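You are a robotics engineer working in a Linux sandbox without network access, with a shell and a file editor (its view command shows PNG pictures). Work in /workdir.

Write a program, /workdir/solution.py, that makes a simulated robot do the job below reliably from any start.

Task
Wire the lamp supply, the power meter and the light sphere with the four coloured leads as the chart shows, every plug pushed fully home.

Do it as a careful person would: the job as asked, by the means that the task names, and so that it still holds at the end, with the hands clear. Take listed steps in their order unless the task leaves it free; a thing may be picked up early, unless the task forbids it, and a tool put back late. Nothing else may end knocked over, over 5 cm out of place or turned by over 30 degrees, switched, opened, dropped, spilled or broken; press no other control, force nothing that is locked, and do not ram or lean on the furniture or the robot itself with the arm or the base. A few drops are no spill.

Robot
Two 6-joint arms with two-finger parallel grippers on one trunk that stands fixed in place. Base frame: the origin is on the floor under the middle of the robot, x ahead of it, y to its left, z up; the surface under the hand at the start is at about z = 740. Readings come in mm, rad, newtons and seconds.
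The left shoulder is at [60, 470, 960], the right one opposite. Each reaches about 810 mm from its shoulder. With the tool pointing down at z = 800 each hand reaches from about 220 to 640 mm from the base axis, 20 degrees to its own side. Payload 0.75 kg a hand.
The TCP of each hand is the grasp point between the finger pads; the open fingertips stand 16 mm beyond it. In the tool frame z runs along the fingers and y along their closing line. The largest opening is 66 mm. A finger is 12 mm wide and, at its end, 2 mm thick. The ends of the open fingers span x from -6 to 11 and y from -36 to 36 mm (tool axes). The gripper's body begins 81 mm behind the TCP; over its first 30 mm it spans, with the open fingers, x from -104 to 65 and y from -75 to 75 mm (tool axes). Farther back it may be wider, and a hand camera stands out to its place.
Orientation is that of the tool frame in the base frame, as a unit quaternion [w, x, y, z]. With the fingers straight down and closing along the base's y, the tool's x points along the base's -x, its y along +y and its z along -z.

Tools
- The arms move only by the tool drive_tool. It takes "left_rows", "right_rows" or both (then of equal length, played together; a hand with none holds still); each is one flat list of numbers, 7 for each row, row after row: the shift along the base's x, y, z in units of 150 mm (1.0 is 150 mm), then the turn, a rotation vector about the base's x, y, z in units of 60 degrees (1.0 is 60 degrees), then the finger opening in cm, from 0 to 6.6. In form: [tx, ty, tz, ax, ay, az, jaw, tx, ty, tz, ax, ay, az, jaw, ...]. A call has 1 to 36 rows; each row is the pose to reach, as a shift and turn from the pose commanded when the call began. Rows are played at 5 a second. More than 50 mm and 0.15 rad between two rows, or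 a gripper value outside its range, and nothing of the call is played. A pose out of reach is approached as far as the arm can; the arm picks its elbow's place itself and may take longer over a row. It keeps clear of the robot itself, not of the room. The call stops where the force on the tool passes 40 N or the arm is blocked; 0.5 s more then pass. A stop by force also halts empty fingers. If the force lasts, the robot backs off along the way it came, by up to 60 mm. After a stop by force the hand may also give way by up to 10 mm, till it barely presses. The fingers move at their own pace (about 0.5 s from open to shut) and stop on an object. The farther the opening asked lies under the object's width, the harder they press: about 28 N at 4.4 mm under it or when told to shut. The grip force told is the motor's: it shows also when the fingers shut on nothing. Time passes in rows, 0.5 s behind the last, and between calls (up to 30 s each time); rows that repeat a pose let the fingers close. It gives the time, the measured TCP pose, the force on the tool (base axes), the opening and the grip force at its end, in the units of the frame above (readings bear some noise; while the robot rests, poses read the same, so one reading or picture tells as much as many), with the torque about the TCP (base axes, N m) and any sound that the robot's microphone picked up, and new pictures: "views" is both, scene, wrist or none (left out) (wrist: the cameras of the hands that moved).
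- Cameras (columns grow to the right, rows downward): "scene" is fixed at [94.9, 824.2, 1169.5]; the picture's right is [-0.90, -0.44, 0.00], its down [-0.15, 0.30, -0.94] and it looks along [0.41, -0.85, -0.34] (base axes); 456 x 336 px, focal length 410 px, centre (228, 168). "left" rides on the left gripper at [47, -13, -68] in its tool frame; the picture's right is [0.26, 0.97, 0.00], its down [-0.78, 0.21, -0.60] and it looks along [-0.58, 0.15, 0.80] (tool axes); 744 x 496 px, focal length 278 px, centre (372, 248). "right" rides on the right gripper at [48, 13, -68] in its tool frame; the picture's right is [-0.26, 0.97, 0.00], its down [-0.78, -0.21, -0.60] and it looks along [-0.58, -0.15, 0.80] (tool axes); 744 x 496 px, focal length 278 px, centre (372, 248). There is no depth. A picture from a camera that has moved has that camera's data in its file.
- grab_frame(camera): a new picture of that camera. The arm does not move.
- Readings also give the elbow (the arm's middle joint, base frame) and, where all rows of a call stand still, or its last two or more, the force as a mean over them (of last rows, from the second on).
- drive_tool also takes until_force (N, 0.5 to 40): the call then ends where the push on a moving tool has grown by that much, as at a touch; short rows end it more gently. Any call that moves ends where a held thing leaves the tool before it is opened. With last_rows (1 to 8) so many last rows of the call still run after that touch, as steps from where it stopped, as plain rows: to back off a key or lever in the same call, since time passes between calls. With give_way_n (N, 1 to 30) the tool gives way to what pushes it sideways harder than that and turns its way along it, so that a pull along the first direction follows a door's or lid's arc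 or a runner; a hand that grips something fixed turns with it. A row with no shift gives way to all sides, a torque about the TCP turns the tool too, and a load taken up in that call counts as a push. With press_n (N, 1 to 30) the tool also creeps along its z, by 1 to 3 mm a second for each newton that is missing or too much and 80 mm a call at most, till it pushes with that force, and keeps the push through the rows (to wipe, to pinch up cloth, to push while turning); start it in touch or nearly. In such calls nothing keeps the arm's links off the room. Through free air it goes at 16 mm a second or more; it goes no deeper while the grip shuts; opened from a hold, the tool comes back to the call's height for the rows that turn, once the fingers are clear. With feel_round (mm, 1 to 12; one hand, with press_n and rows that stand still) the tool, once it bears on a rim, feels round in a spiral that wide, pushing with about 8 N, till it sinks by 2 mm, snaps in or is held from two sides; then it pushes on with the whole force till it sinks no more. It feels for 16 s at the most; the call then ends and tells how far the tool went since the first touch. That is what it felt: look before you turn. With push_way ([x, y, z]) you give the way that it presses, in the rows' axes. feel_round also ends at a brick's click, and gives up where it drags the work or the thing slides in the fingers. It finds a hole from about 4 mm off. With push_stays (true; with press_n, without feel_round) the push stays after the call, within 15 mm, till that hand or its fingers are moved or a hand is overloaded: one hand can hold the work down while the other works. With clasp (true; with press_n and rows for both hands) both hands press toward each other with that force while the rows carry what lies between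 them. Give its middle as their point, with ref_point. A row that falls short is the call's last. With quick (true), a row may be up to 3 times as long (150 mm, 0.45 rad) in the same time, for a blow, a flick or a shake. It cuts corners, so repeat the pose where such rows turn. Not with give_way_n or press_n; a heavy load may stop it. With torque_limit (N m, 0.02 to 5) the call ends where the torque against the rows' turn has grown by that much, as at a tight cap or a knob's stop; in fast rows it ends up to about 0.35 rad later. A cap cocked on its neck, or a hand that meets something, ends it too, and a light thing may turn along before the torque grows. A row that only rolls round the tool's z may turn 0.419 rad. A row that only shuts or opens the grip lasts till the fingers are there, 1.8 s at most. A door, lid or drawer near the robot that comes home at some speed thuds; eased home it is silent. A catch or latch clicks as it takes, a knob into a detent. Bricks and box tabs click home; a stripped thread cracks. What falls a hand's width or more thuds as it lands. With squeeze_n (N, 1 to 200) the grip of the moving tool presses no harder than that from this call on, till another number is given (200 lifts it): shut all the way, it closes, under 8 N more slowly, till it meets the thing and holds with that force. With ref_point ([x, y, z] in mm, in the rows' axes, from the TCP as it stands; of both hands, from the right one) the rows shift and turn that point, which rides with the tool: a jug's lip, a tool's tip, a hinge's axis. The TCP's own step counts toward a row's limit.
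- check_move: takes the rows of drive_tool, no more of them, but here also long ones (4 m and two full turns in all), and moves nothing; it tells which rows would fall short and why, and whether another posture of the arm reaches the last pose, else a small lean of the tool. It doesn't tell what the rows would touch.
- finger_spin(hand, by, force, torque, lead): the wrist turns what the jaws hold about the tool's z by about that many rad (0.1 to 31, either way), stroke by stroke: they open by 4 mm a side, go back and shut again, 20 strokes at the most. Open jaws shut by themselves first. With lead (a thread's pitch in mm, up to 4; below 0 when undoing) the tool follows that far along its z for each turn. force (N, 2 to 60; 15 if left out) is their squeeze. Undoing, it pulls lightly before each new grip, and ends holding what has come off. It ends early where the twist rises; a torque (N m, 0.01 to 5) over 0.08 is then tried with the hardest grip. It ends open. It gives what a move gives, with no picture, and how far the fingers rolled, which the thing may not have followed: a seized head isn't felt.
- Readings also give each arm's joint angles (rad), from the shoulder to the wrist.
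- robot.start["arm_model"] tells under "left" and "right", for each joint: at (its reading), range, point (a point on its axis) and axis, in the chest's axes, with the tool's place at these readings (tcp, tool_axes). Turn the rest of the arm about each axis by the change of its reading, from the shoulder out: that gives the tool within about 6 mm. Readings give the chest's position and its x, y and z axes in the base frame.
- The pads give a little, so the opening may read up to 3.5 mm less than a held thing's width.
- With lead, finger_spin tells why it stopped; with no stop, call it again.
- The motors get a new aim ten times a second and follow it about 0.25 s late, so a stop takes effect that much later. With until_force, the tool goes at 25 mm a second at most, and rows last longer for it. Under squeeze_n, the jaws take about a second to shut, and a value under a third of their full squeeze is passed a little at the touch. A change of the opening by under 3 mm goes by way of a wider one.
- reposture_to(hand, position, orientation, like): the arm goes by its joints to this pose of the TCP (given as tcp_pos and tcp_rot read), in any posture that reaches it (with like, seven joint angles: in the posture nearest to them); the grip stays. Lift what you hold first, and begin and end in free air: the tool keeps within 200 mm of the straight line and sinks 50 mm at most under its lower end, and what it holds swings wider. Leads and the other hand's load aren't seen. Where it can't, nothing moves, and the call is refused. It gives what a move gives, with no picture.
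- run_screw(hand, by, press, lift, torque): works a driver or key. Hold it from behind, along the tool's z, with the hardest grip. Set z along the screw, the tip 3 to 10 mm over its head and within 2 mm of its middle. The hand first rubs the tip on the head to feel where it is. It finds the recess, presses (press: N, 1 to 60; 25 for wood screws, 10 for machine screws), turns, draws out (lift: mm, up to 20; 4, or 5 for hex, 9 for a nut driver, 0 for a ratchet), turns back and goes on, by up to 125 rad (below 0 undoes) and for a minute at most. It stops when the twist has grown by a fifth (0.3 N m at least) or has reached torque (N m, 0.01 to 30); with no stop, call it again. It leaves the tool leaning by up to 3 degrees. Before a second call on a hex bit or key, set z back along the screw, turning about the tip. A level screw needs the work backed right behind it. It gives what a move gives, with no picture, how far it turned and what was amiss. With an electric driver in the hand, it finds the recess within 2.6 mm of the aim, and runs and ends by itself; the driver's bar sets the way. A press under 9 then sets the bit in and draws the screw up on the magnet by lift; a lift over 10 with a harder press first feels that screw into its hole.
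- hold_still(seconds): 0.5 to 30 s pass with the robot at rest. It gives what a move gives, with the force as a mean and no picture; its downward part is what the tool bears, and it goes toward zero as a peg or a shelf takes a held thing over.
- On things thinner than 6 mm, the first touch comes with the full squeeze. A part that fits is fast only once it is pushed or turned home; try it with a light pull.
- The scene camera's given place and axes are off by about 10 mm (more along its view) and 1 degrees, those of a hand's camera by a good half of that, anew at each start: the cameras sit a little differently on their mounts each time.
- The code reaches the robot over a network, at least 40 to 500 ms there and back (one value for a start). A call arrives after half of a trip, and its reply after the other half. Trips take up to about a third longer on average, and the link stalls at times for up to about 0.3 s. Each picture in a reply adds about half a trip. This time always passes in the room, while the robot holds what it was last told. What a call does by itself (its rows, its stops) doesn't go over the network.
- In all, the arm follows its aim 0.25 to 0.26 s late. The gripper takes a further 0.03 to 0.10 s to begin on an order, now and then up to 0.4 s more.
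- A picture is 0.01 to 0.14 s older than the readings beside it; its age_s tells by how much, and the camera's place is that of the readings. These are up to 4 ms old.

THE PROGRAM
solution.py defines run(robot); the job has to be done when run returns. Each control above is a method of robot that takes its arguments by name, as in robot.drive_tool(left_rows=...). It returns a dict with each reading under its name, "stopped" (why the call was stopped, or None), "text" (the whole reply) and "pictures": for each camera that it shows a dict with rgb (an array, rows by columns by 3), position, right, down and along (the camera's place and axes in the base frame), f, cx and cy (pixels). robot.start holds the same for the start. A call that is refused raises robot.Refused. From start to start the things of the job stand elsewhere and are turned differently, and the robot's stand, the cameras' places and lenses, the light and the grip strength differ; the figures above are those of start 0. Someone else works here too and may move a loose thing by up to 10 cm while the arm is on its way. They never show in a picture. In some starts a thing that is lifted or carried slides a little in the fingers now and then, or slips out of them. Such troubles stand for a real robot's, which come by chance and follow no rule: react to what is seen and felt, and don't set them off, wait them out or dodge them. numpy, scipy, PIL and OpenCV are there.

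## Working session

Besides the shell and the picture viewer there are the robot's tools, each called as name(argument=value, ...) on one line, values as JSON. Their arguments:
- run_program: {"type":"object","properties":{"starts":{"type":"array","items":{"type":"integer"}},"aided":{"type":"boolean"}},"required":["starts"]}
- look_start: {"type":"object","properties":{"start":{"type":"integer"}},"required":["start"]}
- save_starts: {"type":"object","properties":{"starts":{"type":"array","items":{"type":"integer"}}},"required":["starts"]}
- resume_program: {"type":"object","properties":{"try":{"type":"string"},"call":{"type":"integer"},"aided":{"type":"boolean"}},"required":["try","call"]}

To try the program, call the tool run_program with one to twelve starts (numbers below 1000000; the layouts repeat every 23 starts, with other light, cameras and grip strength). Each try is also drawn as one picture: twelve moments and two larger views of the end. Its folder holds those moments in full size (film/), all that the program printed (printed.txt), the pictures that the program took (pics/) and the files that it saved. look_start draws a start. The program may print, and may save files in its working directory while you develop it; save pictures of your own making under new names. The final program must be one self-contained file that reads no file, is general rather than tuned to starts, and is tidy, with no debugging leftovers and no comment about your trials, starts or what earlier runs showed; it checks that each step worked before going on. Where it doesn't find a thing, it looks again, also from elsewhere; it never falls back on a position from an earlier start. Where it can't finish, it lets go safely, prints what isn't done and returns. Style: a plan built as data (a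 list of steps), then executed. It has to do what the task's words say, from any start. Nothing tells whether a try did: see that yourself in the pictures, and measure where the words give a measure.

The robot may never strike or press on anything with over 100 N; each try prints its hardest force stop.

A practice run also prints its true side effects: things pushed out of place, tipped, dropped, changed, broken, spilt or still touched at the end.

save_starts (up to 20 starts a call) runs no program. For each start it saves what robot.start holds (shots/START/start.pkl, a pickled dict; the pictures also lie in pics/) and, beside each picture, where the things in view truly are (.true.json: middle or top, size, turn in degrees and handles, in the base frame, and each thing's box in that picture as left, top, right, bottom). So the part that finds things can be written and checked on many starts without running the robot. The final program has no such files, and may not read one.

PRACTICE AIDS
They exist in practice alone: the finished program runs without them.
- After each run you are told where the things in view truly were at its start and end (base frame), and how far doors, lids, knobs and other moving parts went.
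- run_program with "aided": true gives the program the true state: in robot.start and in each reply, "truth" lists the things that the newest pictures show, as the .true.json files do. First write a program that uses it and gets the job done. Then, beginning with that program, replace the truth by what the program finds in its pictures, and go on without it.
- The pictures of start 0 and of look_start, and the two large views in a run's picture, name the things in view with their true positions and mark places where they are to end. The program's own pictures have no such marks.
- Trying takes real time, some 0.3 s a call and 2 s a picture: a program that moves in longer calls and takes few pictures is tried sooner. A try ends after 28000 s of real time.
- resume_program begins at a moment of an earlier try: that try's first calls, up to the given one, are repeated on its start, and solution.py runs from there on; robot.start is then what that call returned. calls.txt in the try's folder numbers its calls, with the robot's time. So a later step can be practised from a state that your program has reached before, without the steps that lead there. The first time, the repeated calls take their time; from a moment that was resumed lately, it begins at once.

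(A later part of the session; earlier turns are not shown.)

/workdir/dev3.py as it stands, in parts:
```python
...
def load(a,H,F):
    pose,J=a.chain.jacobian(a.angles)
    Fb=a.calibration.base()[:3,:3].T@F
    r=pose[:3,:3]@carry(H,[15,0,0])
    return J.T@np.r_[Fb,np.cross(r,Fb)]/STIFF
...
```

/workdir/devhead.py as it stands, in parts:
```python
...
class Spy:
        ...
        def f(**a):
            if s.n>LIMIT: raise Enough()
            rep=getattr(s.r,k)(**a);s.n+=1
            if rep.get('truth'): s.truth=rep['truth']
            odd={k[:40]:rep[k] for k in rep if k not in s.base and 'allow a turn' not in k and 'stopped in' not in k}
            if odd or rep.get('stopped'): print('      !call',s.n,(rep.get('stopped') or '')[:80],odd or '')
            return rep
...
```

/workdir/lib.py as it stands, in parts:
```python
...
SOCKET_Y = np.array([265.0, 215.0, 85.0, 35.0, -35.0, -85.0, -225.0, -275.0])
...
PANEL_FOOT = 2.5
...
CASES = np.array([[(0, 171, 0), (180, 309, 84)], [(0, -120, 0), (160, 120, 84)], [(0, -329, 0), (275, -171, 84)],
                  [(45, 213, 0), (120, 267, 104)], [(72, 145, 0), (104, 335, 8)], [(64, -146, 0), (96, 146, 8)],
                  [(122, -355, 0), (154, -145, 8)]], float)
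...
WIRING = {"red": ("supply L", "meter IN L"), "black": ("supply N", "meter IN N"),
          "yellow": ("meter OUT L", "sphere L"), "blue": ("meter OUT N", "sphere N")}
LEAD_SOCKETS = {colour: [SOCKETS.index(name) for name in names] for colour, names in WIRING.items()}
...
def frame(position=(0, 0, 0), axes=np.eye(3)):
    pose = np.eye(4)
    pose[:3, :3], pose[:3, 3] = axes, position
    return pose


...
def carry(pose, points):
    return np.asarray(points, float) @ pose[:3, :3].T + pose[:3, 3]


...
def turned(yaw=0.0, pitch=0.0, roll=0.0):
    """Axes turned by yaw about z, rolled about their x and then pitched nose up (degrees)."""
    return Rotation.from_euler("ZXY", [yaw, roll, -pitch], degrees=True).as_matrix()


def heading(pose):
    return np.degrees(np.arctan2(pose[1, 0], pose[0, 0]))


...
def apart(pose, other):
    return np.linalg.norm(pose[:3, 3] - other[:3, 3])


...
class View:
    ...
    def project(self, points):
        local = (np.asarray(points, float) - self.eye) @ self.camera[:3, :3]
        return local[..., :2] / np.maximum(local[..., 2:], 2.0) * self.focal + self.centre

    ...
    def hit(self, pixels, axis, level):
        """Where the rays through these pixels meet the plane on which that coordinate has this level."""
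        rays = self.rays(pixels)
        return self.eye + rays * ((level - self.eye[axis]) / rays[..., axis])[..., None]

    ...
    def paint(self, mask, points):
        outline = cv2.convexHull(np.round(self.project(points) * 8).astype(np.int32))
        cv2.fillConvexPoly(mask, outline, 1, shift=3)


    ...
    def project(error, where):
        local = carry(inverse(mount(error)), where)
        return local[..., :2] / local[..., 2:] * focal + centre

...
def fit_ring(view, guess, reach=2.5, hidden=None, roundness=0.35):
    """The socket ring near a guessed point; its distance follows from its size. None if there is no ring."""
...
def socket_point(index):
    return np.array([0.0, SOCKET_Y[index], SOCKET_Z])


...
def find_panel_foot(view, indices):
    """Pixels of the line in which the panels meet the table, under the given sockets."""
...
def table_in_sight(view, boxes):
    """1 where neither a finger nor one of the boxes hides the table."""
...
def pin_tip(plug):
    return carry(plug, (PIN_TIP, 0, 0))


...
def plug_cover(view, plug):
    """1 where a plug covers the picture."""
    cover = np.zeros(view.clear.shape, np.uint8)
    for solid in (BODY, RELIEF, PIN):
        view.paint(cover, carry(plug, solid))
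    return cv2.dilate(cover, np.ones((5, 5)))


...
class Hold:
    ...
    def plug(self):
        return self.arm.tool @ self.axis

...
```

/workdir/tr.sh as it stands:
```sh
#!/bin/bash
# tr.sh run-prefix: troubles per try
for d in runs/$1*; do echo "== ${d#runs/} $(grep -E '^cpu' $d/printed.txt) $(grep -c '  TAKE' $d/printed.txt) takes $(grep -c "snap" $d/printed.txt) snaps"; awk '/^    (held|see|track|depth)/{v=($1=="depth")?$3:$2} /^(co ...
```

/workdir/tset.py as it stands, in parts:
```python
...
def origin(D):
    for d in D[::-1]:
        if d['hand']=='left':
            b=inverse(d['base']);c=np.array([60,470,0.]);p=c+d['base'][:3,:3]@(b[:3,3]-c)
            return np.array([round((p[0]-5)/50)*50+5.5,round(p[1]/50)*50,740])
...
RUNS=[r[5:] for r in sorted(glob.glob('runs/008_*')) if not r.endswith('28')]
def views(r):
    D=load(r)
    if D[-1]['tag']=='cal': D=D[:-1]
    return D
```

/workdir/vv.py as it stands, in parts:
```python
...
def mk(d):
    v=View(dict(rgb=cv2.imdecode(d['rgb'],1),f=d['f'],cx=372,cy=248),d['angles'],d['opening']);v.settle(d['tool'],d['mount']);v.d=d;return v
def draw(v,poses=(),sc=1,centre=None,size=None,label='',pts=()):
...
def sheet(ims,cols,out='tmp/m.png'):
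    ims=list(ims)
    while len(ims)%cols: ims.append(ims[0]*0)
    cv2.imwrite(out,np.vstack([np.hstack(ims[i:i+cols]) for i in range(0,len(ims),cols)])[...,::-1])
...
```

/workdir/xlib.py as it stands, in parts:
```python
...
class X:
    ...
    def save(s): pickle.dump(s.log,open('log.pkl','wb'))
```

```bash
cd /workdir && ./tr.sh 010; cat layouts.py; ls runs | tail -30; ls tmp
```

```text
== 010_start47 cpu 31 calls 314 views 129 9 takes 8 snaps
  v61 connect meter IN L: the red plug jams in the mouth of meter IN L
== 010_start48 cpu 28 calls 330 views 132 9 takes 8 snaps
  v41 connect meter IN L: the red plug sits badly in the fingers
  v122   PUSH_HOME 1
== 010_start52 cpu 33 calls 304 views 123 11 takes 8 snaps
  v46 connect meter IN L: the red plug is not where it was
  v73 connect meter OUT L: the yellow plug sits badly in the fingers
  v78 connect meter OUT L: the yellow plug sits badly in the fingers
== 010_start54 cpu 27 calls 309 views 128 9 takes 8 snaps
  v39 connect supply L: the red plug sits badly in the fingers
== 010_start55 cpu 35 calls 521 views 172 8 takes 8 snaps
  v58   PUSH_HOME 6
  v60 connect sphere L: the plug in sphere L is not fully home
  v60   PUSH_HOME 6
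  v62 connect sphere L: the plug in sphere L is not fully home
  v62   PUSH_HOME 6
  v64 connect sphere L: the plug in sphere L is not fully home
  v123   PUSH_HOME 6
  v125 connect sphere L: the plug in sphere L is not fully home
  v125   PUSH_HOME 6
  v127 connect sphere L: the plug in sphere L is not fully home
  v127   PUSH_HOME 6
  v129 connect sphere L: the plug in sphere L is not fully home
  v138   PUSH_HOME 6
  v140 connect sphere L: the plug in sphere L is not fully home
  v140   PUSH_HOME 6
  v142 connect sphere L: the plug in sphere L is not fully home
  v142   PUSH_HOME 6
  v144 connect sphere L: the plug in sphere L is not fully home
  v154   PUSH_HOME 6
  v156 connect sphere L: the plug in sphere L is not fully home
  v156   PUSH_HOME 6
  v158 connect sphere L: the plug in sphere L is not fully home
  v158   PUSH_HOME 6
  v160 connect sphere L: the plug in sphere L is not fully home
  v169   PUSH_HOME 6
  v171 connect sphere L: the plug in sphere L is not fully home
  v171   PUSH_HOME 6
  v171 Traceback (most recent call last):
== 010_start57 cpu 27 calls 259 views 105 9 takes 8 snaps
  v61       !call 154  {'right hand out of reach, approached as f': "row 1 (row 1: the arm can't take that pose from
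  v62       !call 156  {'right hand out of reach, approached as f': "row 1 (row 1: the arm can't take that pose from
  v63       !call 158 stopped in row 9 (right hand): the force on the tool passed its limit at 49 N (t 
  v63 connect meter OUT L: the right hand met something on its way
== 010_start62 cpu 40 calls 361 views 149 16 takes 8 snaps
  v102 connect supply N: the black plug is not where it was
  v104 connect supply N: the black plug needs another grasp
  v105 connect supply N: the black plug needs another grasp
  v113 connect supply N: the black plug needs another grasp
  v114 connect supply N: the black plug needs another grasp
  v115 connect supply N: the black plug needs another grasp
  v123 connect supply N: the black plug needs another grasp
  v128 connect supply N: the black plug is not properly in the fingers
  v128       !call 311  {'left hand out of reach, approached as fa': "row 8 (row 8: the arm can't take that pose from
  v128       !call 312  {'left hand out of reach, approached as fa': "row 2 (row 2: the arm can't take that pose from
== 010_start65 cpu 90 calls 521 views 194 24 takes 8 snaps
  v57       !call 140 stopped in row 8 (right hand): the force on the tool passed its limit at 43 N (t 
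  v57 connect sphere N: the right hand met something on its way
  v57       !call 141 stopped in row 4 (right hand): the force on the tool passed its limit at 47 N (t 
  v57 letting go: the right hand met something on its way
  v57       !call 143 stopped in row 11 (right hand): the arm was blocked; the commanded pose is now t 
  v57 connect sphere N: the right hand met something on its way
  v57       !call 144 stopped in row 3 (right hand): the force on the tool passed its limit at 40 N (t 
  v57 connect sphere N: the right hand met something on its way
  v57       !call 145 stopped in row 3 (right hand): the force on the tool passed its limit at 43 N (t 
  v57 connect meter OUT L: the right hand met something on its way
  v57       !call 146 stopped in row 3 (right hand): the force on the tool passed its limit at 48 N (t 
  v57 connect meter OUT L: the right hand met something on its way
  v57       !call 147 stopped in row 3 (right hand): the force on the tool passed its limit at 46 N (t 
  v57 connect meter OUT L: the right hand met something on its way
  v72 connect meter OUT N: the blue plug needs another grasp
  v83 connect meter OUT N: the right hand cannot reach [-111.  164.   26.]
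  v91 connect meter OUT N: the blue plug sits badly in the fingers
  v119 inspect meter IN L: there is no red plug in meter IN L
  v141 connect meter OUT L: the yellow plug sits badly in the fingers
  v164       !call 438  {'left hand out of reach, approached as fa': 'row 21 (row 21: the arm is stretched; short by 
  v176       !call 472 stopped in row 1 (left hand): the force on the tool passed its limit at 40 N (th 
  v176 connect meter OUT N: the blue plug does not come within reach of its socket
  v180       !call 489  {'left hand out of reach, approached as fa': 'row 13 (row 13: the arm is stretched; short by 
  v193 Traceback (most recent call last):
import json,glob,pickle
from lib import *
def layout(s):
    T={}
    items=[]
    for f in glob.glob(f'/workdir/shots/{s}/pics/*.true.json'):
        d=json.load(open(f))
        for t in (d if isinstance(d,list) else d.get('things',d)):
            if not any(t['name']==u['name'] and t.get('centre')==u.get('centre') for u in items): items.append(t)
    return items
if __name__=='__main__':
    for t in layout(0): 
        if 'plug' not in t['name'] and 'lead' not in t['name']: print(str(t)[:200])
    import tset
    O={}
    for r in tset.RUNS:
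        O[int(r.split('start')[1])%23]=tset.origin(tset.load(r))
    print({k:v[:2].tolist() for k,v in sorted(O.items())})
    ims=[];COL=dict(red=(0,0,255),black=(0,0,0),yellow=(0,190,230),blue=(255,60,0))
    for s in range(23):
        im=np.full((190,440,3),235,np.uint8);px=lambda p:(int(220-p[1]*0.4),int(185-(p[0]-190)*0.4))
        cv2.line(im,px((200,650)),px((200,-650)),(120,120,120),1)
        if s in O:
            for lo,hi in CASES[:3]: cv2.rectangle(im,px(lo+O[s]),px(hi+O[s]),(150,150,150),-1)
            for k in range(8): cv2.circle(im,px(socket_point(k)+O[s]),3,COL[SOCKET_COLOUR[k]],-1)
        L=layout(s)
        for c in WIRING:
            P=[frame(t['centre'],turned(t['yaw']+90))@frame((-3.5,0,0)) for t in L if t['name']==c+' plug']
            for p in P: cv2.line(im,px(carry(p,(-20,0,0))),px(carry(p,(14,0,0))),COL[c],4)
            if len(P)==2: cv2.polylines(im,[np.array([px(q) for q in cable_course(*P)])],False,COL[c],1,cv2.LINE_AA)
        cv2.putText(im,str(s),(3,14),0,0.5,(0,0,0),1);im[-1]=0;im[:,-1]=0;ims.append(im)
    ims.append(ims[0]*0)
    cv2.imwrite('tmp/m.png',np.vstack([np.hstack(ims[i:i+4]) for i in range(0,24,4)]))
003_start0
004_start0
004_start13
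004_start3
005_start0
006_start0
007_start0
008_start23
008_start24
008_start25
008_start27
008_start28
008_start29
008_start30
008_start31
008_start32
008_start34
008_start39
008_start42
009_start23
009_start32
010_start47
010_start48
010_start52
010_start54
010_start55
010_start57
010_start62
010_start65
ba0.pkl
ba13.pkl
ba3.pkl
fing.pkl
m.png
m1.png
m2.png
m3.png
sfm0.pkl
sfm13.pkl
sfm3.pkl
sock0.pkl
sock13.pkl
sock3.pkl
```

```bash
cd /workdir && python3 layouts.py | tail -3 | cut -c1-900
```

```text
{0: [505.5, 0.0], 1: [555.5, 50.0], 2: [455.5, 50.0], 4: [505.5, -50.0], 6: [505.5, -100.0], 7: [505.5, 50.0], 8: [555.5, 50.0], 9: [505.5, 50.0], 11: [505.5, -100.0], 16: [455.5, 0.0], 19: [555.5, -50.0]}
```

View /workdir/tmp/m.png

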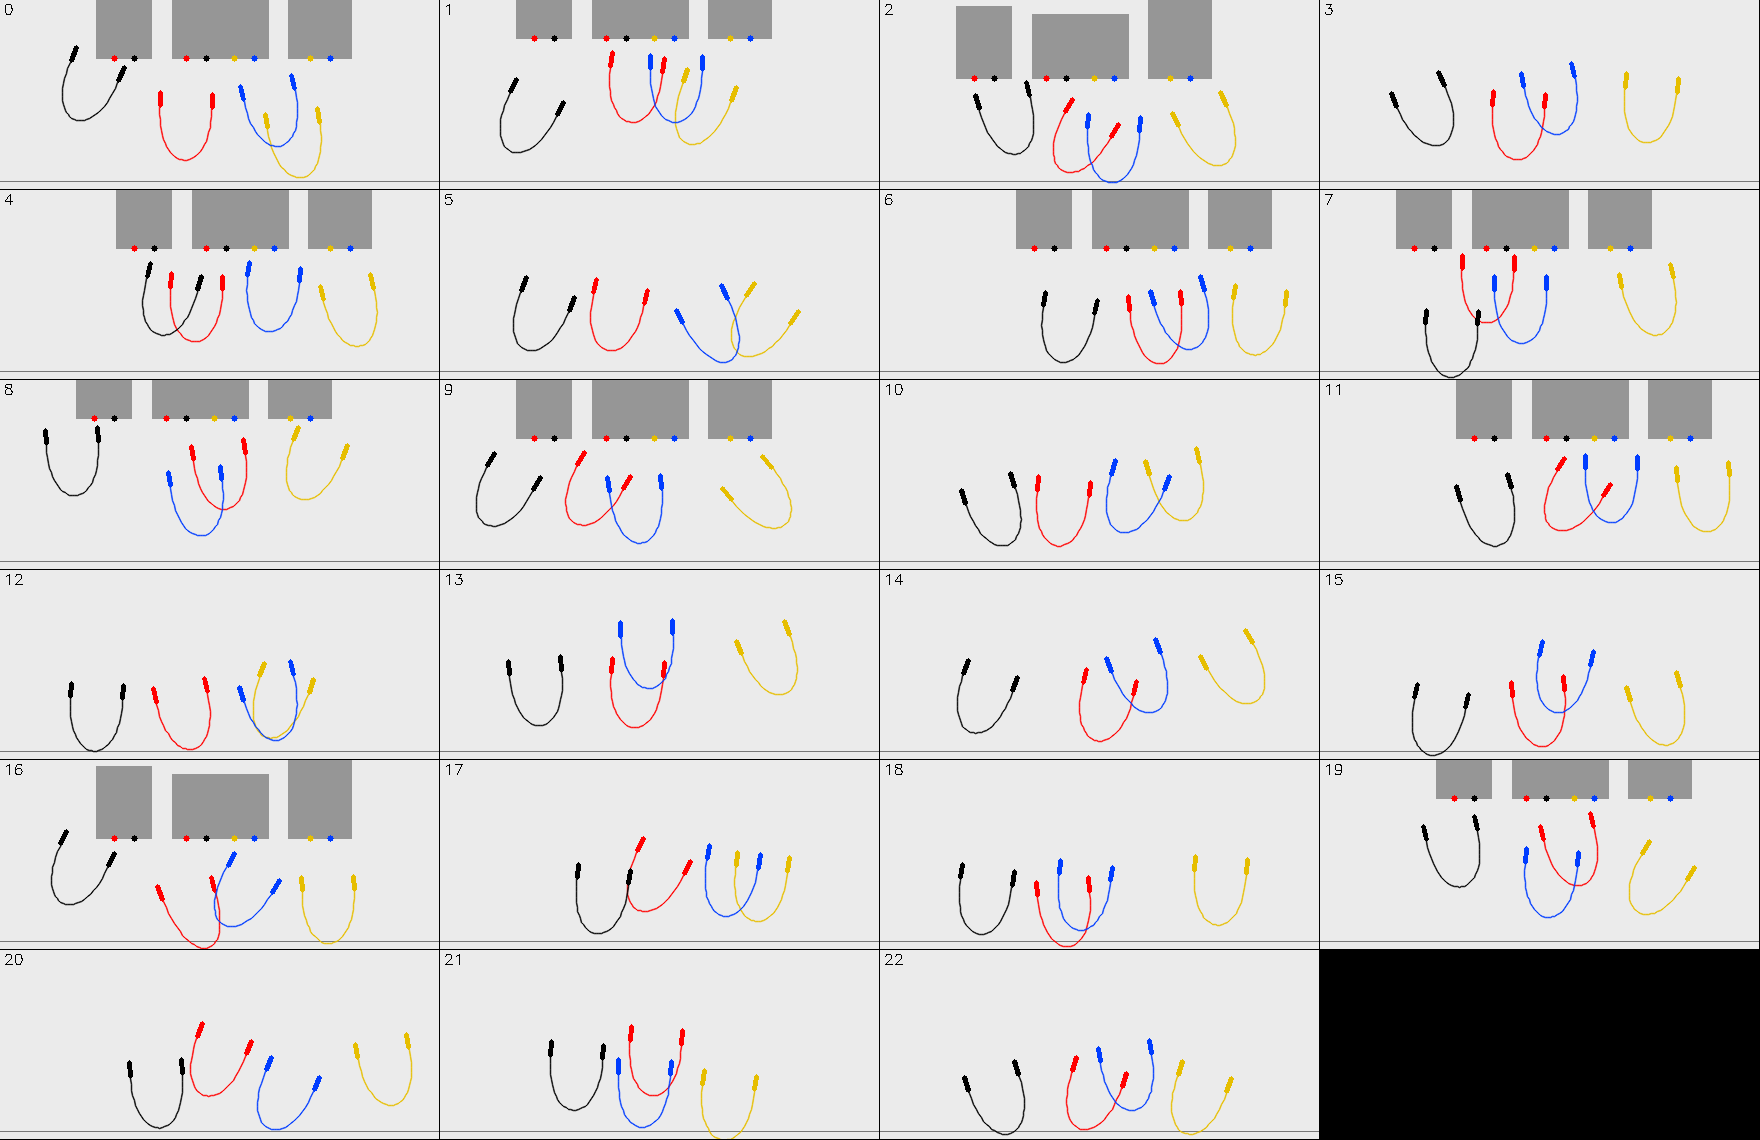

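```bash
cd /workdir && cp -r src src_010 && cat t2.py | head -50; cat tset.py; cat > t3.py <<'E'
import glob,vv,tset
from lib import *
np.set_printoptions(precision=0,suppress=True,linewidth=200)
for r in sorted(glob.glob('runs/010*')):
    D=vv.load(r[5:]);O=tset.origin(D)
    print(r,[l.strip()[:40] for l in open(r+'/printed.txt') if l.startswith('ORDER')][0])
    for c in WIRING:
        last=None;out=[]
        for i,d in enumerate(D):
            if not d['truth']: continue
            P=[frame(t['centre']-O,turned(t['yaw']+90))@frame((-3.5,0,0)) for t in d['truth'] if t['name']==c+' plug']
            P=[p for p in P if p[2,3]<30]
            for p in P:
                if not any(apart(p,q)<12 for _,q in out): out.append((i,p))
        print('   ',c,' '.join(f"v{i}({p[0,3]:.0f},{p[1,3]:.0f},y{heading(p):.0f})" for i,p in out[:7]))
E
python3 t3.py
```

```text
from tset import *
import lib
from multiprocessing import Pool
cv2.setNumThreads(1)
old=lib.contrast_image
W={"red": (-1, 1, 0), "yellow": (-1, 0, 1), "blue": (0, 1, -1)}
def variant(k):
    def f(rgb,c,exact=True):
        if c=='black' or k=='exact': return old(rgb,c,True)
        w=np.float32(W[c])
        if k=='ratio': return old(rgb,c,False)
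        if k=='diff': return rgb@w
        if k=='r150': return 250*(rgb@w)/(rgb@abs(w)+150)
    return f
def one(r):
    D=load(r);o=origin(D);E=[]
    for i,d in enumerate(D):
        if not d['tag'].startswith(('take','hover')): continue
        v=mk(d);T=[t for t in d['truth'] if 'plug' in t['name']]
        if not T: continue
        t=min(T,key=lambda t:np.linalg.norm(t['centre']-o-carry(v.tool,(0,0,25))));c=t['name'].split()[0]
        if t['centre'][2]>746.5 or c=='black': continue
        tp=frame(t['centre']-o+[0,0,.5],turned(heading(v.tool@frame(axes=FINGERS_DOWN))))@frame((-3.5,0,0))
        if apart(tp,v.tool)>70: continue
        for k in ('exact','diff','r150','ratio'):
            lib.contrast_image=variant(k);L=LooseSearch(v,c,v.clear)
            if k!='ratio': L.bleed=0.45
            p=L.track(tp@frame((2,1,0),turned(3)))
            E.append((c,k,np.full(3,99) if p is None else np.r_[p[2,3]-6.5,pitch_of(p),apart(p,tp)]))
    return E
if __name__=='__main__':
    E=sum(Pool(2).map(one,[r[5:] for r in sorted(glob.glob('runs/010_*'))]),[])
    for c in W:
        for k in ('exact','diff','r150','ratio'):
            A=np.array([e for cc,kk,e in E if (cc,kk)==(c,k)]);n=(A[:,0]==99).sum();A=A[A[:,0]<99]
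            print(c,k,len(A),'none',n,'z',np.percentile(A[:,0],[0,5,50,95,100]),'pitch',np.percentile(A[:,1],[0,5,95,100]),'dist',np.percentile(A[:,2],[50,95,100]))
from vv import *
import glob
def origin(D):
    for d in D[::-1]:
        if d['hand']=='left':
            b=inverse(d['base']);c=np.array([60,470,0.]);p=c+d['base'][:3,:3]@(b[:3,3]-c)
            return np.array([round((p[0]-5)/50)*50+5.5,round(p[1]/50)*50,740])
def truth(D,only=None):
    T=[];o=origin(D)
    for d in (D if only is None else [only]):
        for t in d['truth']:
            if 'plug' in t['name']:
                p=frame(t['centre']-o,turned(t['yaw']+90))@frame((-3.5,0,0))
                if all(np.linalg.norm((p-q)[:3,3])>8 for c,q in T): T.append((t['name'].split()[0],p))
    return T
RUNS=[r[5:] for r in sorted(glob.glob('runs/008_*')) if not r.endswith('28')]
def views(r):
    D=load(r)
    if D[-1]['tag']=='cal': D=D[:-1]
    return D
runs/010_start47 ORDER [0, 3, 1, 2, 5, 4, 6, 7] 0(-49,71,
    red v0(-49,71,y-6) v0(-64,-59,y-6) v17(-83,-39,y-77) v62(-70,85,y-16)
    black v0(-115,315,y-26) v0(-172,199,y-26) v29(-110,301,y63)
    yellow v0(-89,-115,y-20) v0(-135,-236,y-21)
    blue v0(-55,-26,y-1) v0(-57,-156,y-1)
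runs/010_start48 ORDER [1, 0, 2, 3, 5, 4, 7, 6] 0(-64,26,
    red v0(-65,26,y-29) v0(-127,-88,y-29) v28(-137,-34,y-81) v42(-99,57,y-35)
    black v0(-56,257,y15) v0(-23,132,y15)
    yellow v0(-100,-237,y24) v0(-48,-356,y24) v81(-75,-297,y-55) v92(-81,-283,y-52) v93(-60,-316,y-56) v100(-66,-305,y-54)
    blue v0(-103,-21,y-3) v0(-110,-151,y-3)
runs/010_start52 ORDER [1, 0, 3, 2, 5, 4, 6, 7] 0(-133,29
    red v0(-134,28,y6) v0(-120,-101,y5) v28(-146,-39,y-85) v37(-143,-14,y-77) v38(-157,0,y-82) v52(-47,88,y-1)
    black v0(-122,238,y-9) v0(-143,110,y-9) v32(-128,105,y-29)
    yellow v0(-105,-237,y-7) v0(-121,-366,y-7) v74(-90,-208,y1) v86(-125,-303,y-67)
    blue v0(-121,-30,y16) v0(-84,-155,y16) v28(-123,-10,y19) v37(-131,17,y31)
runs/010_start54 ORDER [7, 3, 0, 2, 5, 4, 6, 1] 0(-81,18,
    red v0(-82,19,y7) v0(-66,-111,y7) v39(-90,-14,y-61) v40(-104,115,y-12) v46(-94,-0,y-58)
    black v0(-42,386,y3) v0(-36,256,y3) v25(-86,302,y56)
    yellow v0(-34,-242,y-21) v0(-80,-363,y-21) v82(-80,-315,y-68)
    blue v0(-148,77,y7) v0(-132,-52,y7) v14(-152,-61,y6) v15(-155,25,y86) v38(-176,16,y108) v39(-204,-23,y95) v72(-50,-80,y1)
runs/010_start55 ORDER [7, 4, 5, 6, 2, 3, 1, 0] 0(-47,145
    red v0(-46,146,y-28) v0(-108,31,y-29) v16(-114,-5,y-37)
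    black v0(-49,371,y-28) v0(-109,256,y-28) v80(-83,301,y56)
    yellow v0(-136,-215,y39) v0(-55,-316,y39) v26(-58,-295,y-50) v47(-67,-287,y-49)
    blue v0(-111,79,y6) v0(-105,-53,y4) v16(-127,29,y79)
runs/010_start57 ORDER [1, 0, 2, 3, 5, 4, 6, 7] 0(-60,46,
    red v0(-61,46,y-30) v0(-126,-70,y-31) v25(-126,-30,y-76) v35(-46,88,y0)
    black v0(-134,304,y14) v0(-103,177,y14)
    yellow v0(-86,-242,y5) v0(-73,-371,y5) v71(-88,-308,y-61)
    blue v0(-55,-14,y-1) v0(-58,-144,y-1)
runs/010_start62 ORDER [5, 4, 6, 7, 2, 3, 0, 1] 0(-132,15
    red v0(-133,151,y22) v0(-110,18,y15) v17(-114,34,y18)
    black v0(5,389,y-24) v0(-49,270,y-24) v91(-61,289,y49) v95(-53,305,y47) v99(-41,307,y48) v129(-73,216,y25)
    yellow v0(-110,-205,y1) v0(-108,-335,y1) v32(-107,-304,y-62)
    blue v0(-49,-30,y-30) v0(-117,-141,y-31)
runs/010_start65 ORDER [0, 2, 3, 7, 4, 5, 6, 1] 0(-83,44,
    red v0(-83,46,y14) v0(-51,-80,y14) v18(-86,-24,y-52) v23(-92,-13,y-56) v58(-115,77,y89) v59(-95,54,y108) v60(-102,34,y100)
    black v0(-82,338,y11) v0(-57,210,y11) v45(-76,318,y67) v58(-73,243,y47) v64(-104,165,y25) v69(-149,185,y29) v79(-122,197,y42)
    yellow v0(-119,-216,y-30) v0(-184,-329,y-30) v142(-99,-33,y30)
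    blue v0(-139,85,y-4) v0(-148,-45,y-4) v18(-123,70,y36) v31(-135,97,y-1) v31(-121,81,y33) v32(-127,112,y-169) v44(-129,126,y-170)
```

```bash
cd /workdir && cat > t4.py <<'E'
from tset import *
def crossings(view, sight):
    "[(upper, lower, pixel)]"
    out=[]
    masks={c:((m*sight)>0.4).astype(np.uint8) for c,m in view.masks.items()}
    disc=lambda r:cv2.getStructuringElement(cv2.MORPH_ELLIPSE,(2*r+1,2*r+1))
    for a,b in itertools.combinations(WIRING,2):
        touch=cv2.dilate(cv2.dilate(masks[a],disc(4))&cv2.dilate(masks[b],disc(4)),disc(8))
        n,lab,st,cen=cv2.connectedComponentsWithStats(touch)
        for k in range(1,n):
            zone=(lab==k).astype(np.uint8)
            pieces=[(cv2.connectedComponentsWithStats(masks[c]*zone)[2][1:,4]>15).sum() for c in (a,b)]
            out.append((a,b,pieces,cen[k]))
    return out
if __name__=='__main__':
    ims=[]
    for r in RUNS+[r[5:] for r in sorted(glob.glob('runs/010_*'))]:
        D=views(r);row=[]
        for i,d in enumerate(D[:12]):
            if d['tool'][2,3]<170: continue
            v=mk(d)
            for a,b,p,c in crossings(v,table_in_sight(v,CASES)):
                if min(p)>0: row.append(draw(v,[],2.2,c,(110,100),f'{a[:3]}{p[0]}{b[:3]}{p[1]}'))
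        row=row[:7];ims+=row+[np.zeros((100,110,3),np.uint8)]*(7-len(row))
    sheet(ims,14)
E
python3 t4.py
```

```text
(no output)
```

View /workdir/tmp/m.png

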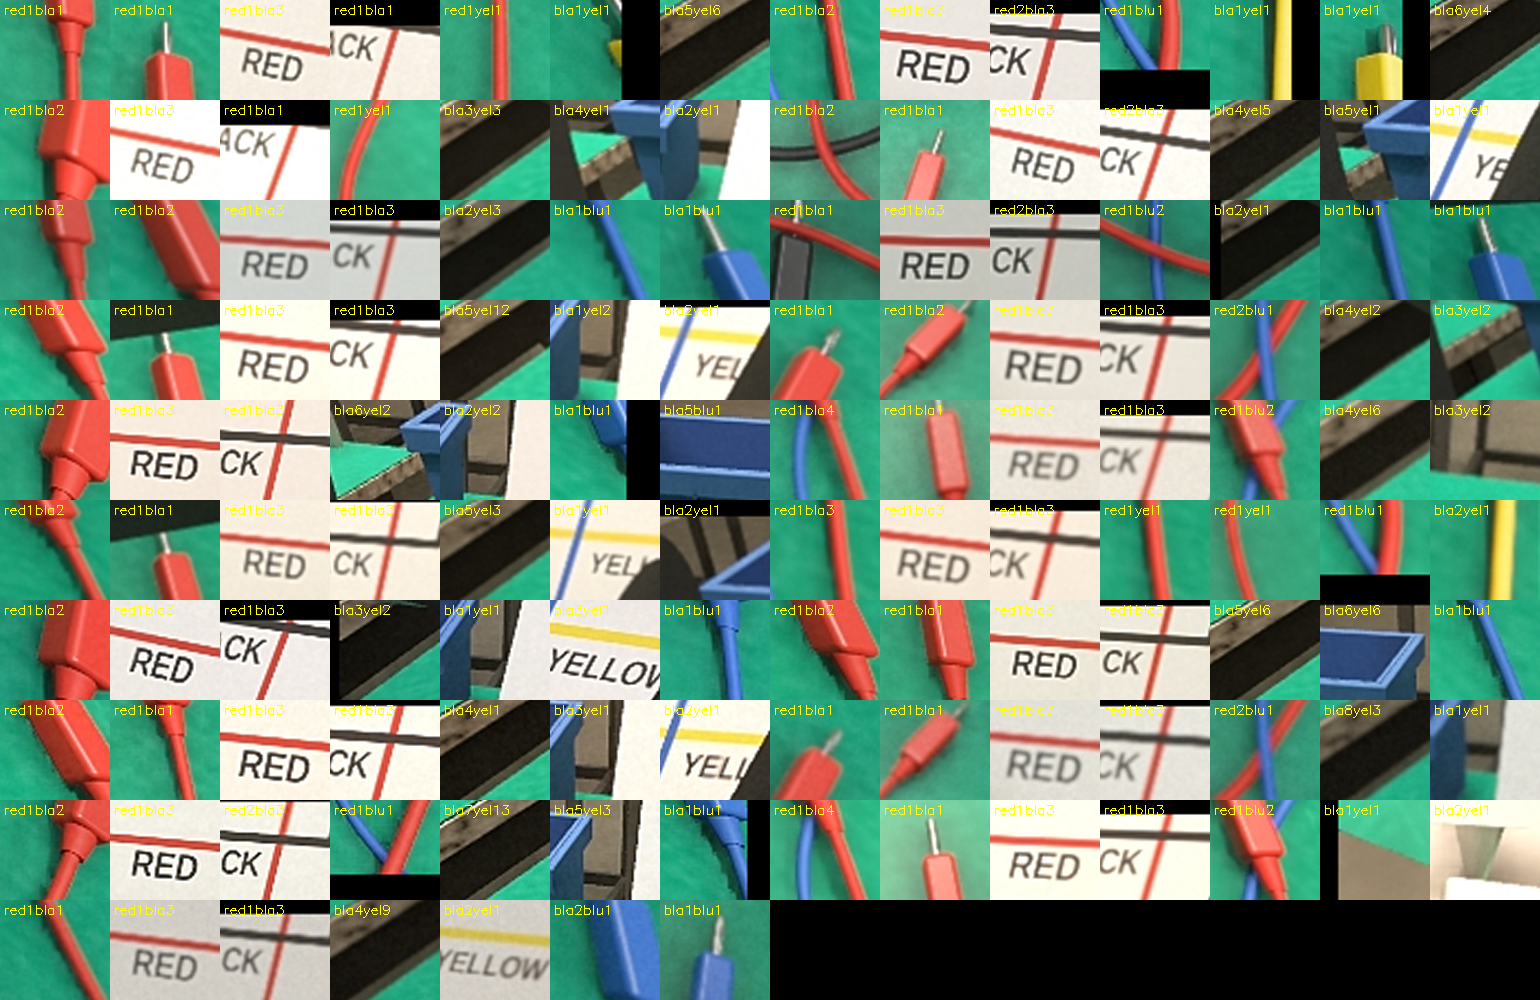

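```bash
cd /workdir && cat > t5.py <<'E'
from tset import *
ZONE=np.array(list(itertools.product((-16,24),(-7,7),(4,20))),float)
def rider(v,colour,plug):
    zone=np.zeros(v.clear.shape,np.uint8);v.paint(zone,carry(plug,ZONE));zone=zone*v.clear
    scale=v.focal/np.linalg.norm(plug[:3,3]-v.eye)
    return {c:round(float((cv2.morphologyEx((m*v.clear>0.5).astype(np.uint8),cv2.MORPH_OPEN,np.ones((7,7)))*zone).sum()/scale**2)) for c,m in v.masks.items() if c!=colour}
R=[]
for r in [r[5:] for r in sorted(glob.glob('runs/010_*'))]:
    D=load(r);prev='';n=9
    for i,d in enumerate(D):
        n=0 if d['tag'].startswith('enter') and not prev.startswith('enter') else n+1
        prev=d['tag']
        if n<1 and 'plug' in d:
            v=mk(d);f=rider(v,d['colour'],d['plug'])
            R.append((max(f.values()),draw(v,[],1.1,v.project(carry(v.tool,[-2,0,5])),(190,220),f"{r[9:]}:{i} "+' '.join(f'{c[:3]}{a}' for c,a in f.items() if a))))
R.sort(key=lambda e:-e[0]);print([e[0] for e in R]);sheet([e[1] for e in R[:32]],8)
E
python3 t5.py
```

```text
[62, 55, 48, 46, 44, 36, 31, 24, 16, 11, 11, 10, 10, 9, 8, 6, 2, 1, 1, 0, 0, 0, 0, 0, 0, 0, 0, 0, 0, 0, 0, 0, 0, 0, 0, 0, 0, 0, 0, 0, 0, 0, 0, 0, 0, 0, 0, 0, 0, 0, 0, 0, 0, 0, 0, 0, 0, 0, 0, 0, 0, 0, 0, 0, 0, 0, 0, 0, 0, 0, 0, 0]
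```

View /workdir/tmp/m.png

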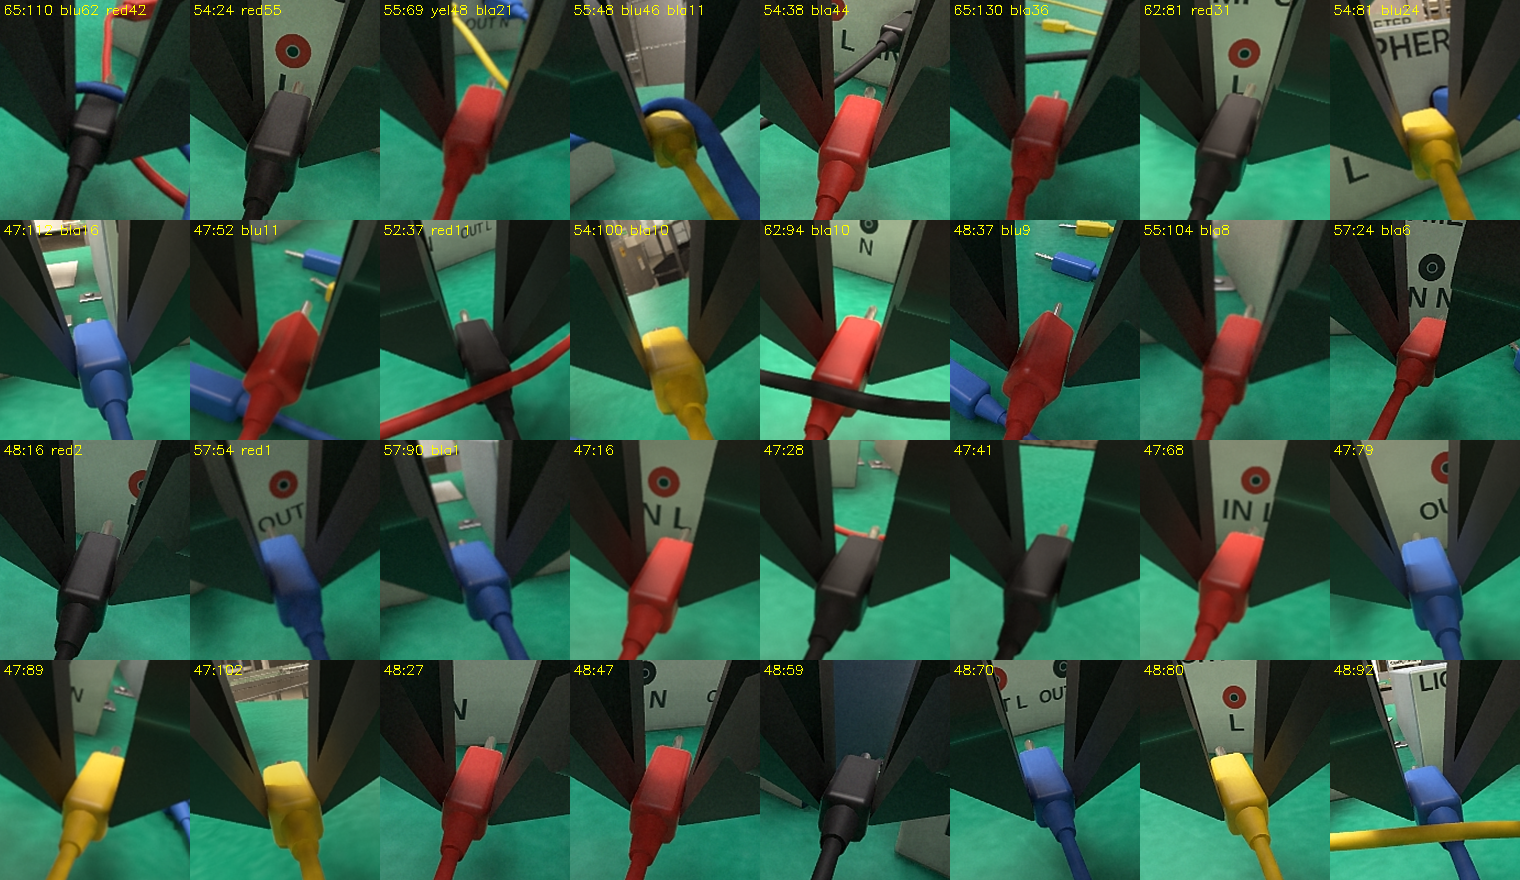

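```bash
cd /workdir && for d in runs/010*; do echo "${d#runs/} $(grep -m1 GRIP $d/printed.txt) : $(grep '^    depth' $d/printed.txt | awk '{a[$2]=a[$2] " " $4} END{for(k=0;k<8;k++) printf "|%s ", substr(a[k],1,25)}')"; done; grep -B3 -A1 snap runs/010_start48/printed.txt | grep -E "push|snap" | sed -E 's/\[ +/[/g; s/ +\]/]/g; s/  +/ /g' | cut -c1-120 | head -30; ls runs/010_start48; grep -h GRIP runs/010*/printed.txt | awk '{printf "%s ", $2}'
```

```text
010_start47     GRIP 11.8 28.6 : | 17.9 17.5 | 17.2 17.2 | 16.9 17.1 | 17.4 16.7 | 16.4 17.4 | 17.5 17.8 | 16.0 17.2 | 17.2 17.9 
010_start48     GRIP 11.9 33.2 : | 17.2 17.4 17.2 | 16.1 15.5 16.0 17.4 | 16.7 16.6 16.7 | 16.3 16.8 16.4 | 17.2 17.0 16.7 | 18.3 17.2 16.8 | 17.1 17.5 17.4 | 16.1 17.8 17.9 
010_start52     GRIP 12.0 29.0 : | 18.2 17.7 | 17.3 18.4 | 18.3 18.2 | 18.2 17.6 | 17.0 17.1 | 18.5 18.3 | 17.6 17.2 | 17.9 17.8 
010_start54     GRIP 12.1 22.0 : | 17.4 17.6 | 17.7 17.2 | 17.4 17.4 | 17.3 16.8 | 17.0 17.7 | 17.0 17.8 | 15.8 15.9 | 16.7 16.4 
010_start55     GRIP 11.8 33.2 : | 16.1 16.3 16.0 16.4 16.4 | 16.2 15.5 15.6 15.7 16.4 | 16.1 17.2 17.1 16.8 16.7 | 16.7 16.4 17.1 17.3 16.7 | 15.6 16.8 17.0 16.7 16.7 | 17.8 18.1 17.5 17.6 18.1 | 14.3 13.9 13.6 14.3 14.8 | 16.9 16.6 16.5 16.2 16.5 
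010_start57     GRIP 12.0 33.3 : | 17.8 17.9 | 16.9 16.9 | 17.2 17.4 | 17.4 17.6 | 16.0 16.8 | 17.9 17.9 | 16.2 17.1 | 18.3 19.1 
010_start62     GRIP 12.1 20.8 : | 17.5 17.5 17.3 17.6 | 17.2 16.8 | 17.3 17.7 18.3 17.9 | 17.5 17.1 17.2 17.3 | 17.2 16.6 17.2 16.3 | 17.5 17.5 17.5 17.6 | 16.5 17.0 16.5 16.6 | 18.6 17.6 17.6 17.5 
010_start65     GRIP 11.9 31.5 : | 16.9 15.6 | 16.4 16.6 | 17.7 18.8 | 18.7 17.3 | 17.5 | 18.1 | 17.4 16.6 | 
 push [4.4 0. 0.] 2 went [4. 0.5 0.4] F [-8.8 4.5 2.8]
 !call 48 {'heard': 'snap'}
 push [11.2 0.1 0.1] 10 went [10.6 0.1 -0.2] F [-18.4 5.3 0.1]
 push [5.5 0. 0.] 2 went [6.2 0.2 -0.4] F [-7.8 3.1 3.3]
 !call 75 {'heard': 'snap'}
 push [10.4 0.4 0.6] 10 went [9.9 0.2 0.1] F [-19.7 3.6 2.4]
 push [5. 0. 0.] 2 went [5.2 0. -0.4] F [-8.2 6.4 3.5]
 !call 132 {'heard': 'snap'}
 push [10.5 0.1 0.3] 10 went [9.7 0.3 -0.1] F [-15.5 4.8 1.1]
 push [10.7 0. -0.5] 10 went [8.3 -0.4 -0.6] F [-20.1 11.6 5.6]
 !call 159 {'heard': 'snap'}
 push [1. 0.5 -1.] 3 went [4.8 0.3 -0.7] F [-17.3 4.6 4.4]
 push [4.5 0. 0.] 2 went [2.8 0.4 -0.4] F [-9.4 -9.9 2.2]
 !call 185 {'heard': 'snap'}
 push [12.3 -0.5 -0.] 10 went [11.3 0.2 0.] F [-22. -13.3 3.2]
 push [4.4 0. 0.] 2 went [2.9 -0.3 0.1] F [-10.4 -12.7 4.]
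 !call 212 {'heard': 'snap'}
 push [12.3 -0.5 -0.1] 10 went [11.3 -0.1 -0.1] F [-22.8 -17. 3.9]
 push [9.3 -0.1 1.1] 10 went [4.6 -0.1 -0.5] F [-23.6 -7.2 9.4]
 !call 245 {'heard': 'snap'}
 push [1. -0.2 1.] 3 went [2.1 -0.6 -0.6] F [-21.6 -5.1 3.9]
 push [3.5 0. 0.] 2 went [3.4 -0.4 -0.1] F [-7.6 -5.7 4.8]
 !call 276 {'heard': 'snap'}
 push [10.4 -0.3 -0.3] 10 went [8.8 -0.1 -0.6] F [-20.1 -8.8 7.2]
calls.txt
film
film.png
moves.pkl
pics
printed.txt
solution.py
views.pkl
11.8 11.8 11.8 17.0 11.8 11.8 11.8 11.8 11.8 11.9 11.9 16.2 11.9 11.9 11.9 11.9 11.9 11.9 12.0 12.0 12.0 12.0 12.0 12.0 12.0 12.0 12.0 12.0 12.1 12.0 12.0 12.1 12.0 12.0 12.1 12.2 12.2 11.8 11.8 11.8 11.8 11.8 11.8 11.8 11.8 12.0 11.8 11.8 11.8 12.0 11.8 12.0 11.8 12.1 12.1 12.1 12.1 12.1 12.1 12.1 12.1 12.1 11.9 11.9 11.9 12.1 11.8 11.9 11.9 11.9 11.9 11.9 11.9 12.0 11.9 11.9 12.0 11.9 11.9 11.9 11.9 
```

```bash
cd /workdir && cat > t6.py <<'E'
from tset import *
import lib
R=[]
for r in [r[5:] for r in sorted(glob.glob('runs/010_*'))]:
    D=load(r);o=origin(D)
    for i,d in enumerate(D):
        if 'socket' not in d or not d['plugs']: continue
        v=mk(d);k=d['socket'];p=d['plugs'][0]
        T=[t for t in d['truth'] if t['name']==d['colour']+' plug' and abs(t['centre'][1]-o[1]-SOCKET_Y[k])<5]
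        if not T: continue
        true=17+T[0]['centre'][0]-(o[0]-13.5)
        f=find_panel_foot(v,[k]);fx=np.median(v.hit(f,2,PANEL_FOOT)[:,0]) if len(f) else np.nan
        ray=p[:3,3]-v.eye
        ring=fit_ring(v,socket_point(k),2.5,plug_cover(v,p))
        nb=fit_ring(v,socket_point(k^1),2.5)
        R.append((int(r[9:]),k,d['tag'].startswith('release'),true,pin_tip(p)[0],p[2,3]-45,p[1,3]-SOCKET_Y[k],fx,ray[0]/-ray[2],ring.share if ring else 0, v.hit(ring.pixel,0,0.)[2]-45 if ring else np.nan))
R=np.array(R);np.save('tmp/depth.npy',R)
np.set_printoptions(precision=2)
for rel in (1,0):
    A=R[(R[:,2]==rel)&(R[:,3]>=17)];print('release' if rel else 'gaze',len(A),'depth',A[:,4].mean().round(2),A[:,4].std().round(2),'z',A[:,5].mean().round(2),A[:,5].std().round(2),'foot',np.nanmean(A[:,7]).round(2),np.nanstd(A[:,7]).round(2),np.isnan(A[:,7]).sum(),'slope',A[:,8].mean().round(2),'rings',(A[:,9]>0).sum())
    for cols in ([5],[7],[5,7],[5,10]):
        B=A[~np.isnan(A[:,cols]).any(1)];X=np.c_[B[:,cols],np.ones(len(B))];c=np.linalg.lstsq(X,B[:,4],rcond=None)[0];print('   ',cols,len(B),c,(X@c-B[:,4]).std().round(2))
    print('   by colour',{c:A[np.isin(A[:,1],s),4].mean().round(2) for c,s in LEAD_SOCKETS.items()})
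print(R[R[:,3]<17][:,[0,1,2,3,4,5,7]])
E
python3 t6.py
```

```text
release 61 depth 17.2 0.84 z 0.27 0.75 foot 0.0 0.65 0 slope 1.2 rings 0
    [5] 61 [-0.2  17.25] 0.83
    [7] 61 [ 0.72 17.2 ] 0.7
    [5, 7] 61 [-0.58  1.01 17.35] 0.59
    [5, 10] 0 [0. 0. 0.] nan
   by colour {'red': np.float64(17.38), 'black': np.float64(17.27), 'yellow': np.float64(16.52), 'blue': np.float64(17.61)}
gaze 99 depth 17.17 0.6 z 0.11 0.76 foot -0.07 0.5 0 slope 0.85 rings 1
    [5] 99 [-0.19 17.19] 0.58
    [7] 99 [ 0.77 17.23] 0.46
    [5, 7] 99 [-0.29  0.85 17.26] 0.4
    [5, 10] 1 [-2.07 -7.52  8.32] 0.0
   by colour {'red': np.float64(17.16), 'black': np.float64(17.05), 'yellow': np.float64(16.93), 'blue': np.float64(17.51)}
[[48.    1.    1.   16.   16.09  1.44 -0.22]
 [48.    1.    0.   16.   15.38  1.56 -0.5 ]
 [48.    1.    0.   16.   15.5   1.47 -0.3 ]
 [55.    6.    1.   15.   15.12 -0.15 -1.03]
 [55.    6.    0.   15.   14.28  0.2  -0.31]
 [55.    6.    1.   14.   13.6   0.19 -0.6 ]
 [55.    6.    0.   14.   13.88  0.24 -0.28]
 [55.    6.    1.   14.   13.08  0.34 -0.81]
 [55.    6.    0.   14.   13.6   0.31 -0.46]
 [55.    6.    1.   15.   14.16  0.22 -0.32]
 [55.    6.    0.   15.   14.32  0.27 -0.35]
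 [55.    1.    0.   16.   16.2   0.75 -1.23]
 [55.    1.    0.   16.   15.36  1.32 -0.98]
 [55.    1.    0.   16.   15.53  1.14 -1.  ]
 [55.    6.    0.   15.   14.6   0.23 -0.04]
 [55.    6.    0.   15.   14.77  0.49  0.06]
 [55.    6.    1.   15.   14.96  0.08 -0.51]
 [55.    6.    0.   15.   14.37  0.21 -0.43]
 [55.    6.    1.   15.   14.57  0.04 -0.49]
 [55.    6.    0.   15.   14.63 -0.09 -0.42]
 [55.    6.    1.   15.   14.51  0.03 -0.97]
 [55.    6.    0.   15.   14.64  0.14 -0.34]
 [55.    1.    0.   16.   15.6   1.2  -0.82]
 [55.    6.    0.   15.   14.6  -0.03 -0.32]
 [55.    6.    0.   15.   14.47  0.18 -0.45]
 [55.    6.    1.   15.   15.17 -0.29 -0.72]
 [55.    6.    0.   15.   14.3   0.09 -0.53]
 [55.    6.    1.   15.   14.91 -0.03 -0.52]
 [55.    6.    0.   15.   14.6  -0.03 -0.24]
 [55.    6.    1.   15.   14.77 -0.17 -0.75]
 [55.    6.    0.   15.   14.64  0.15 -0.15]
 [55.    1.    0.   16.   15.45  1.41 -0.83]
 [55.    1.    0.   16.   15.71  1.24 -0.8 ]
 [55.    6.    0.   15.   14.47  0.15 -0.22]
 [55.    6.    0.   15.   14.9   0.05 -0.11]
 [55.    6.    1.   14.   14.06  0.   -0.75]
 [55.    6.    0.   14.   14.03  0.15 -0.62]
 [55.    6.    1.   15.   14.41  0.13 -0.5 ]
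 [55.    6.    0.   15.   14.3   0.24 -0.43]
 [55.    6.    1.   15.   14.62  0.01 -0.73]
 [55.    6.    0.   15.   14.36  0.19 -0.44]
 [55.    1.    0.   16.   16.39  0.84 -0.81]
 [55.    6.    0.   15.   14.39 -0.03 -0.34]
 [55.    6.    0.   15.   14.29  0.19 -0.33]
 [55.    6.    1.   14.   14.43 -0.21 -0.97]
 [55.    6.    0.   14.   13.95  0.13 -0.64]]
numpy/_core/_methods.py:222: RuntimeWarning: Degrees of freedom <= 0 for slice
  ret = _var(a, axis=axis, dtype=dtype, out=out, ddof=ddof,
numpy/_core/_methods.py:180: RuntimeWarning: invalid value encountered in divide
  arrmean = um.true_divide(arrmean, div, out=arrmean,
numpy/_core/_methods.py:214: RuntimeWarning: invalid value encountered in scalar divide
  ret = ret.dtype.type(ret / rcount)
```

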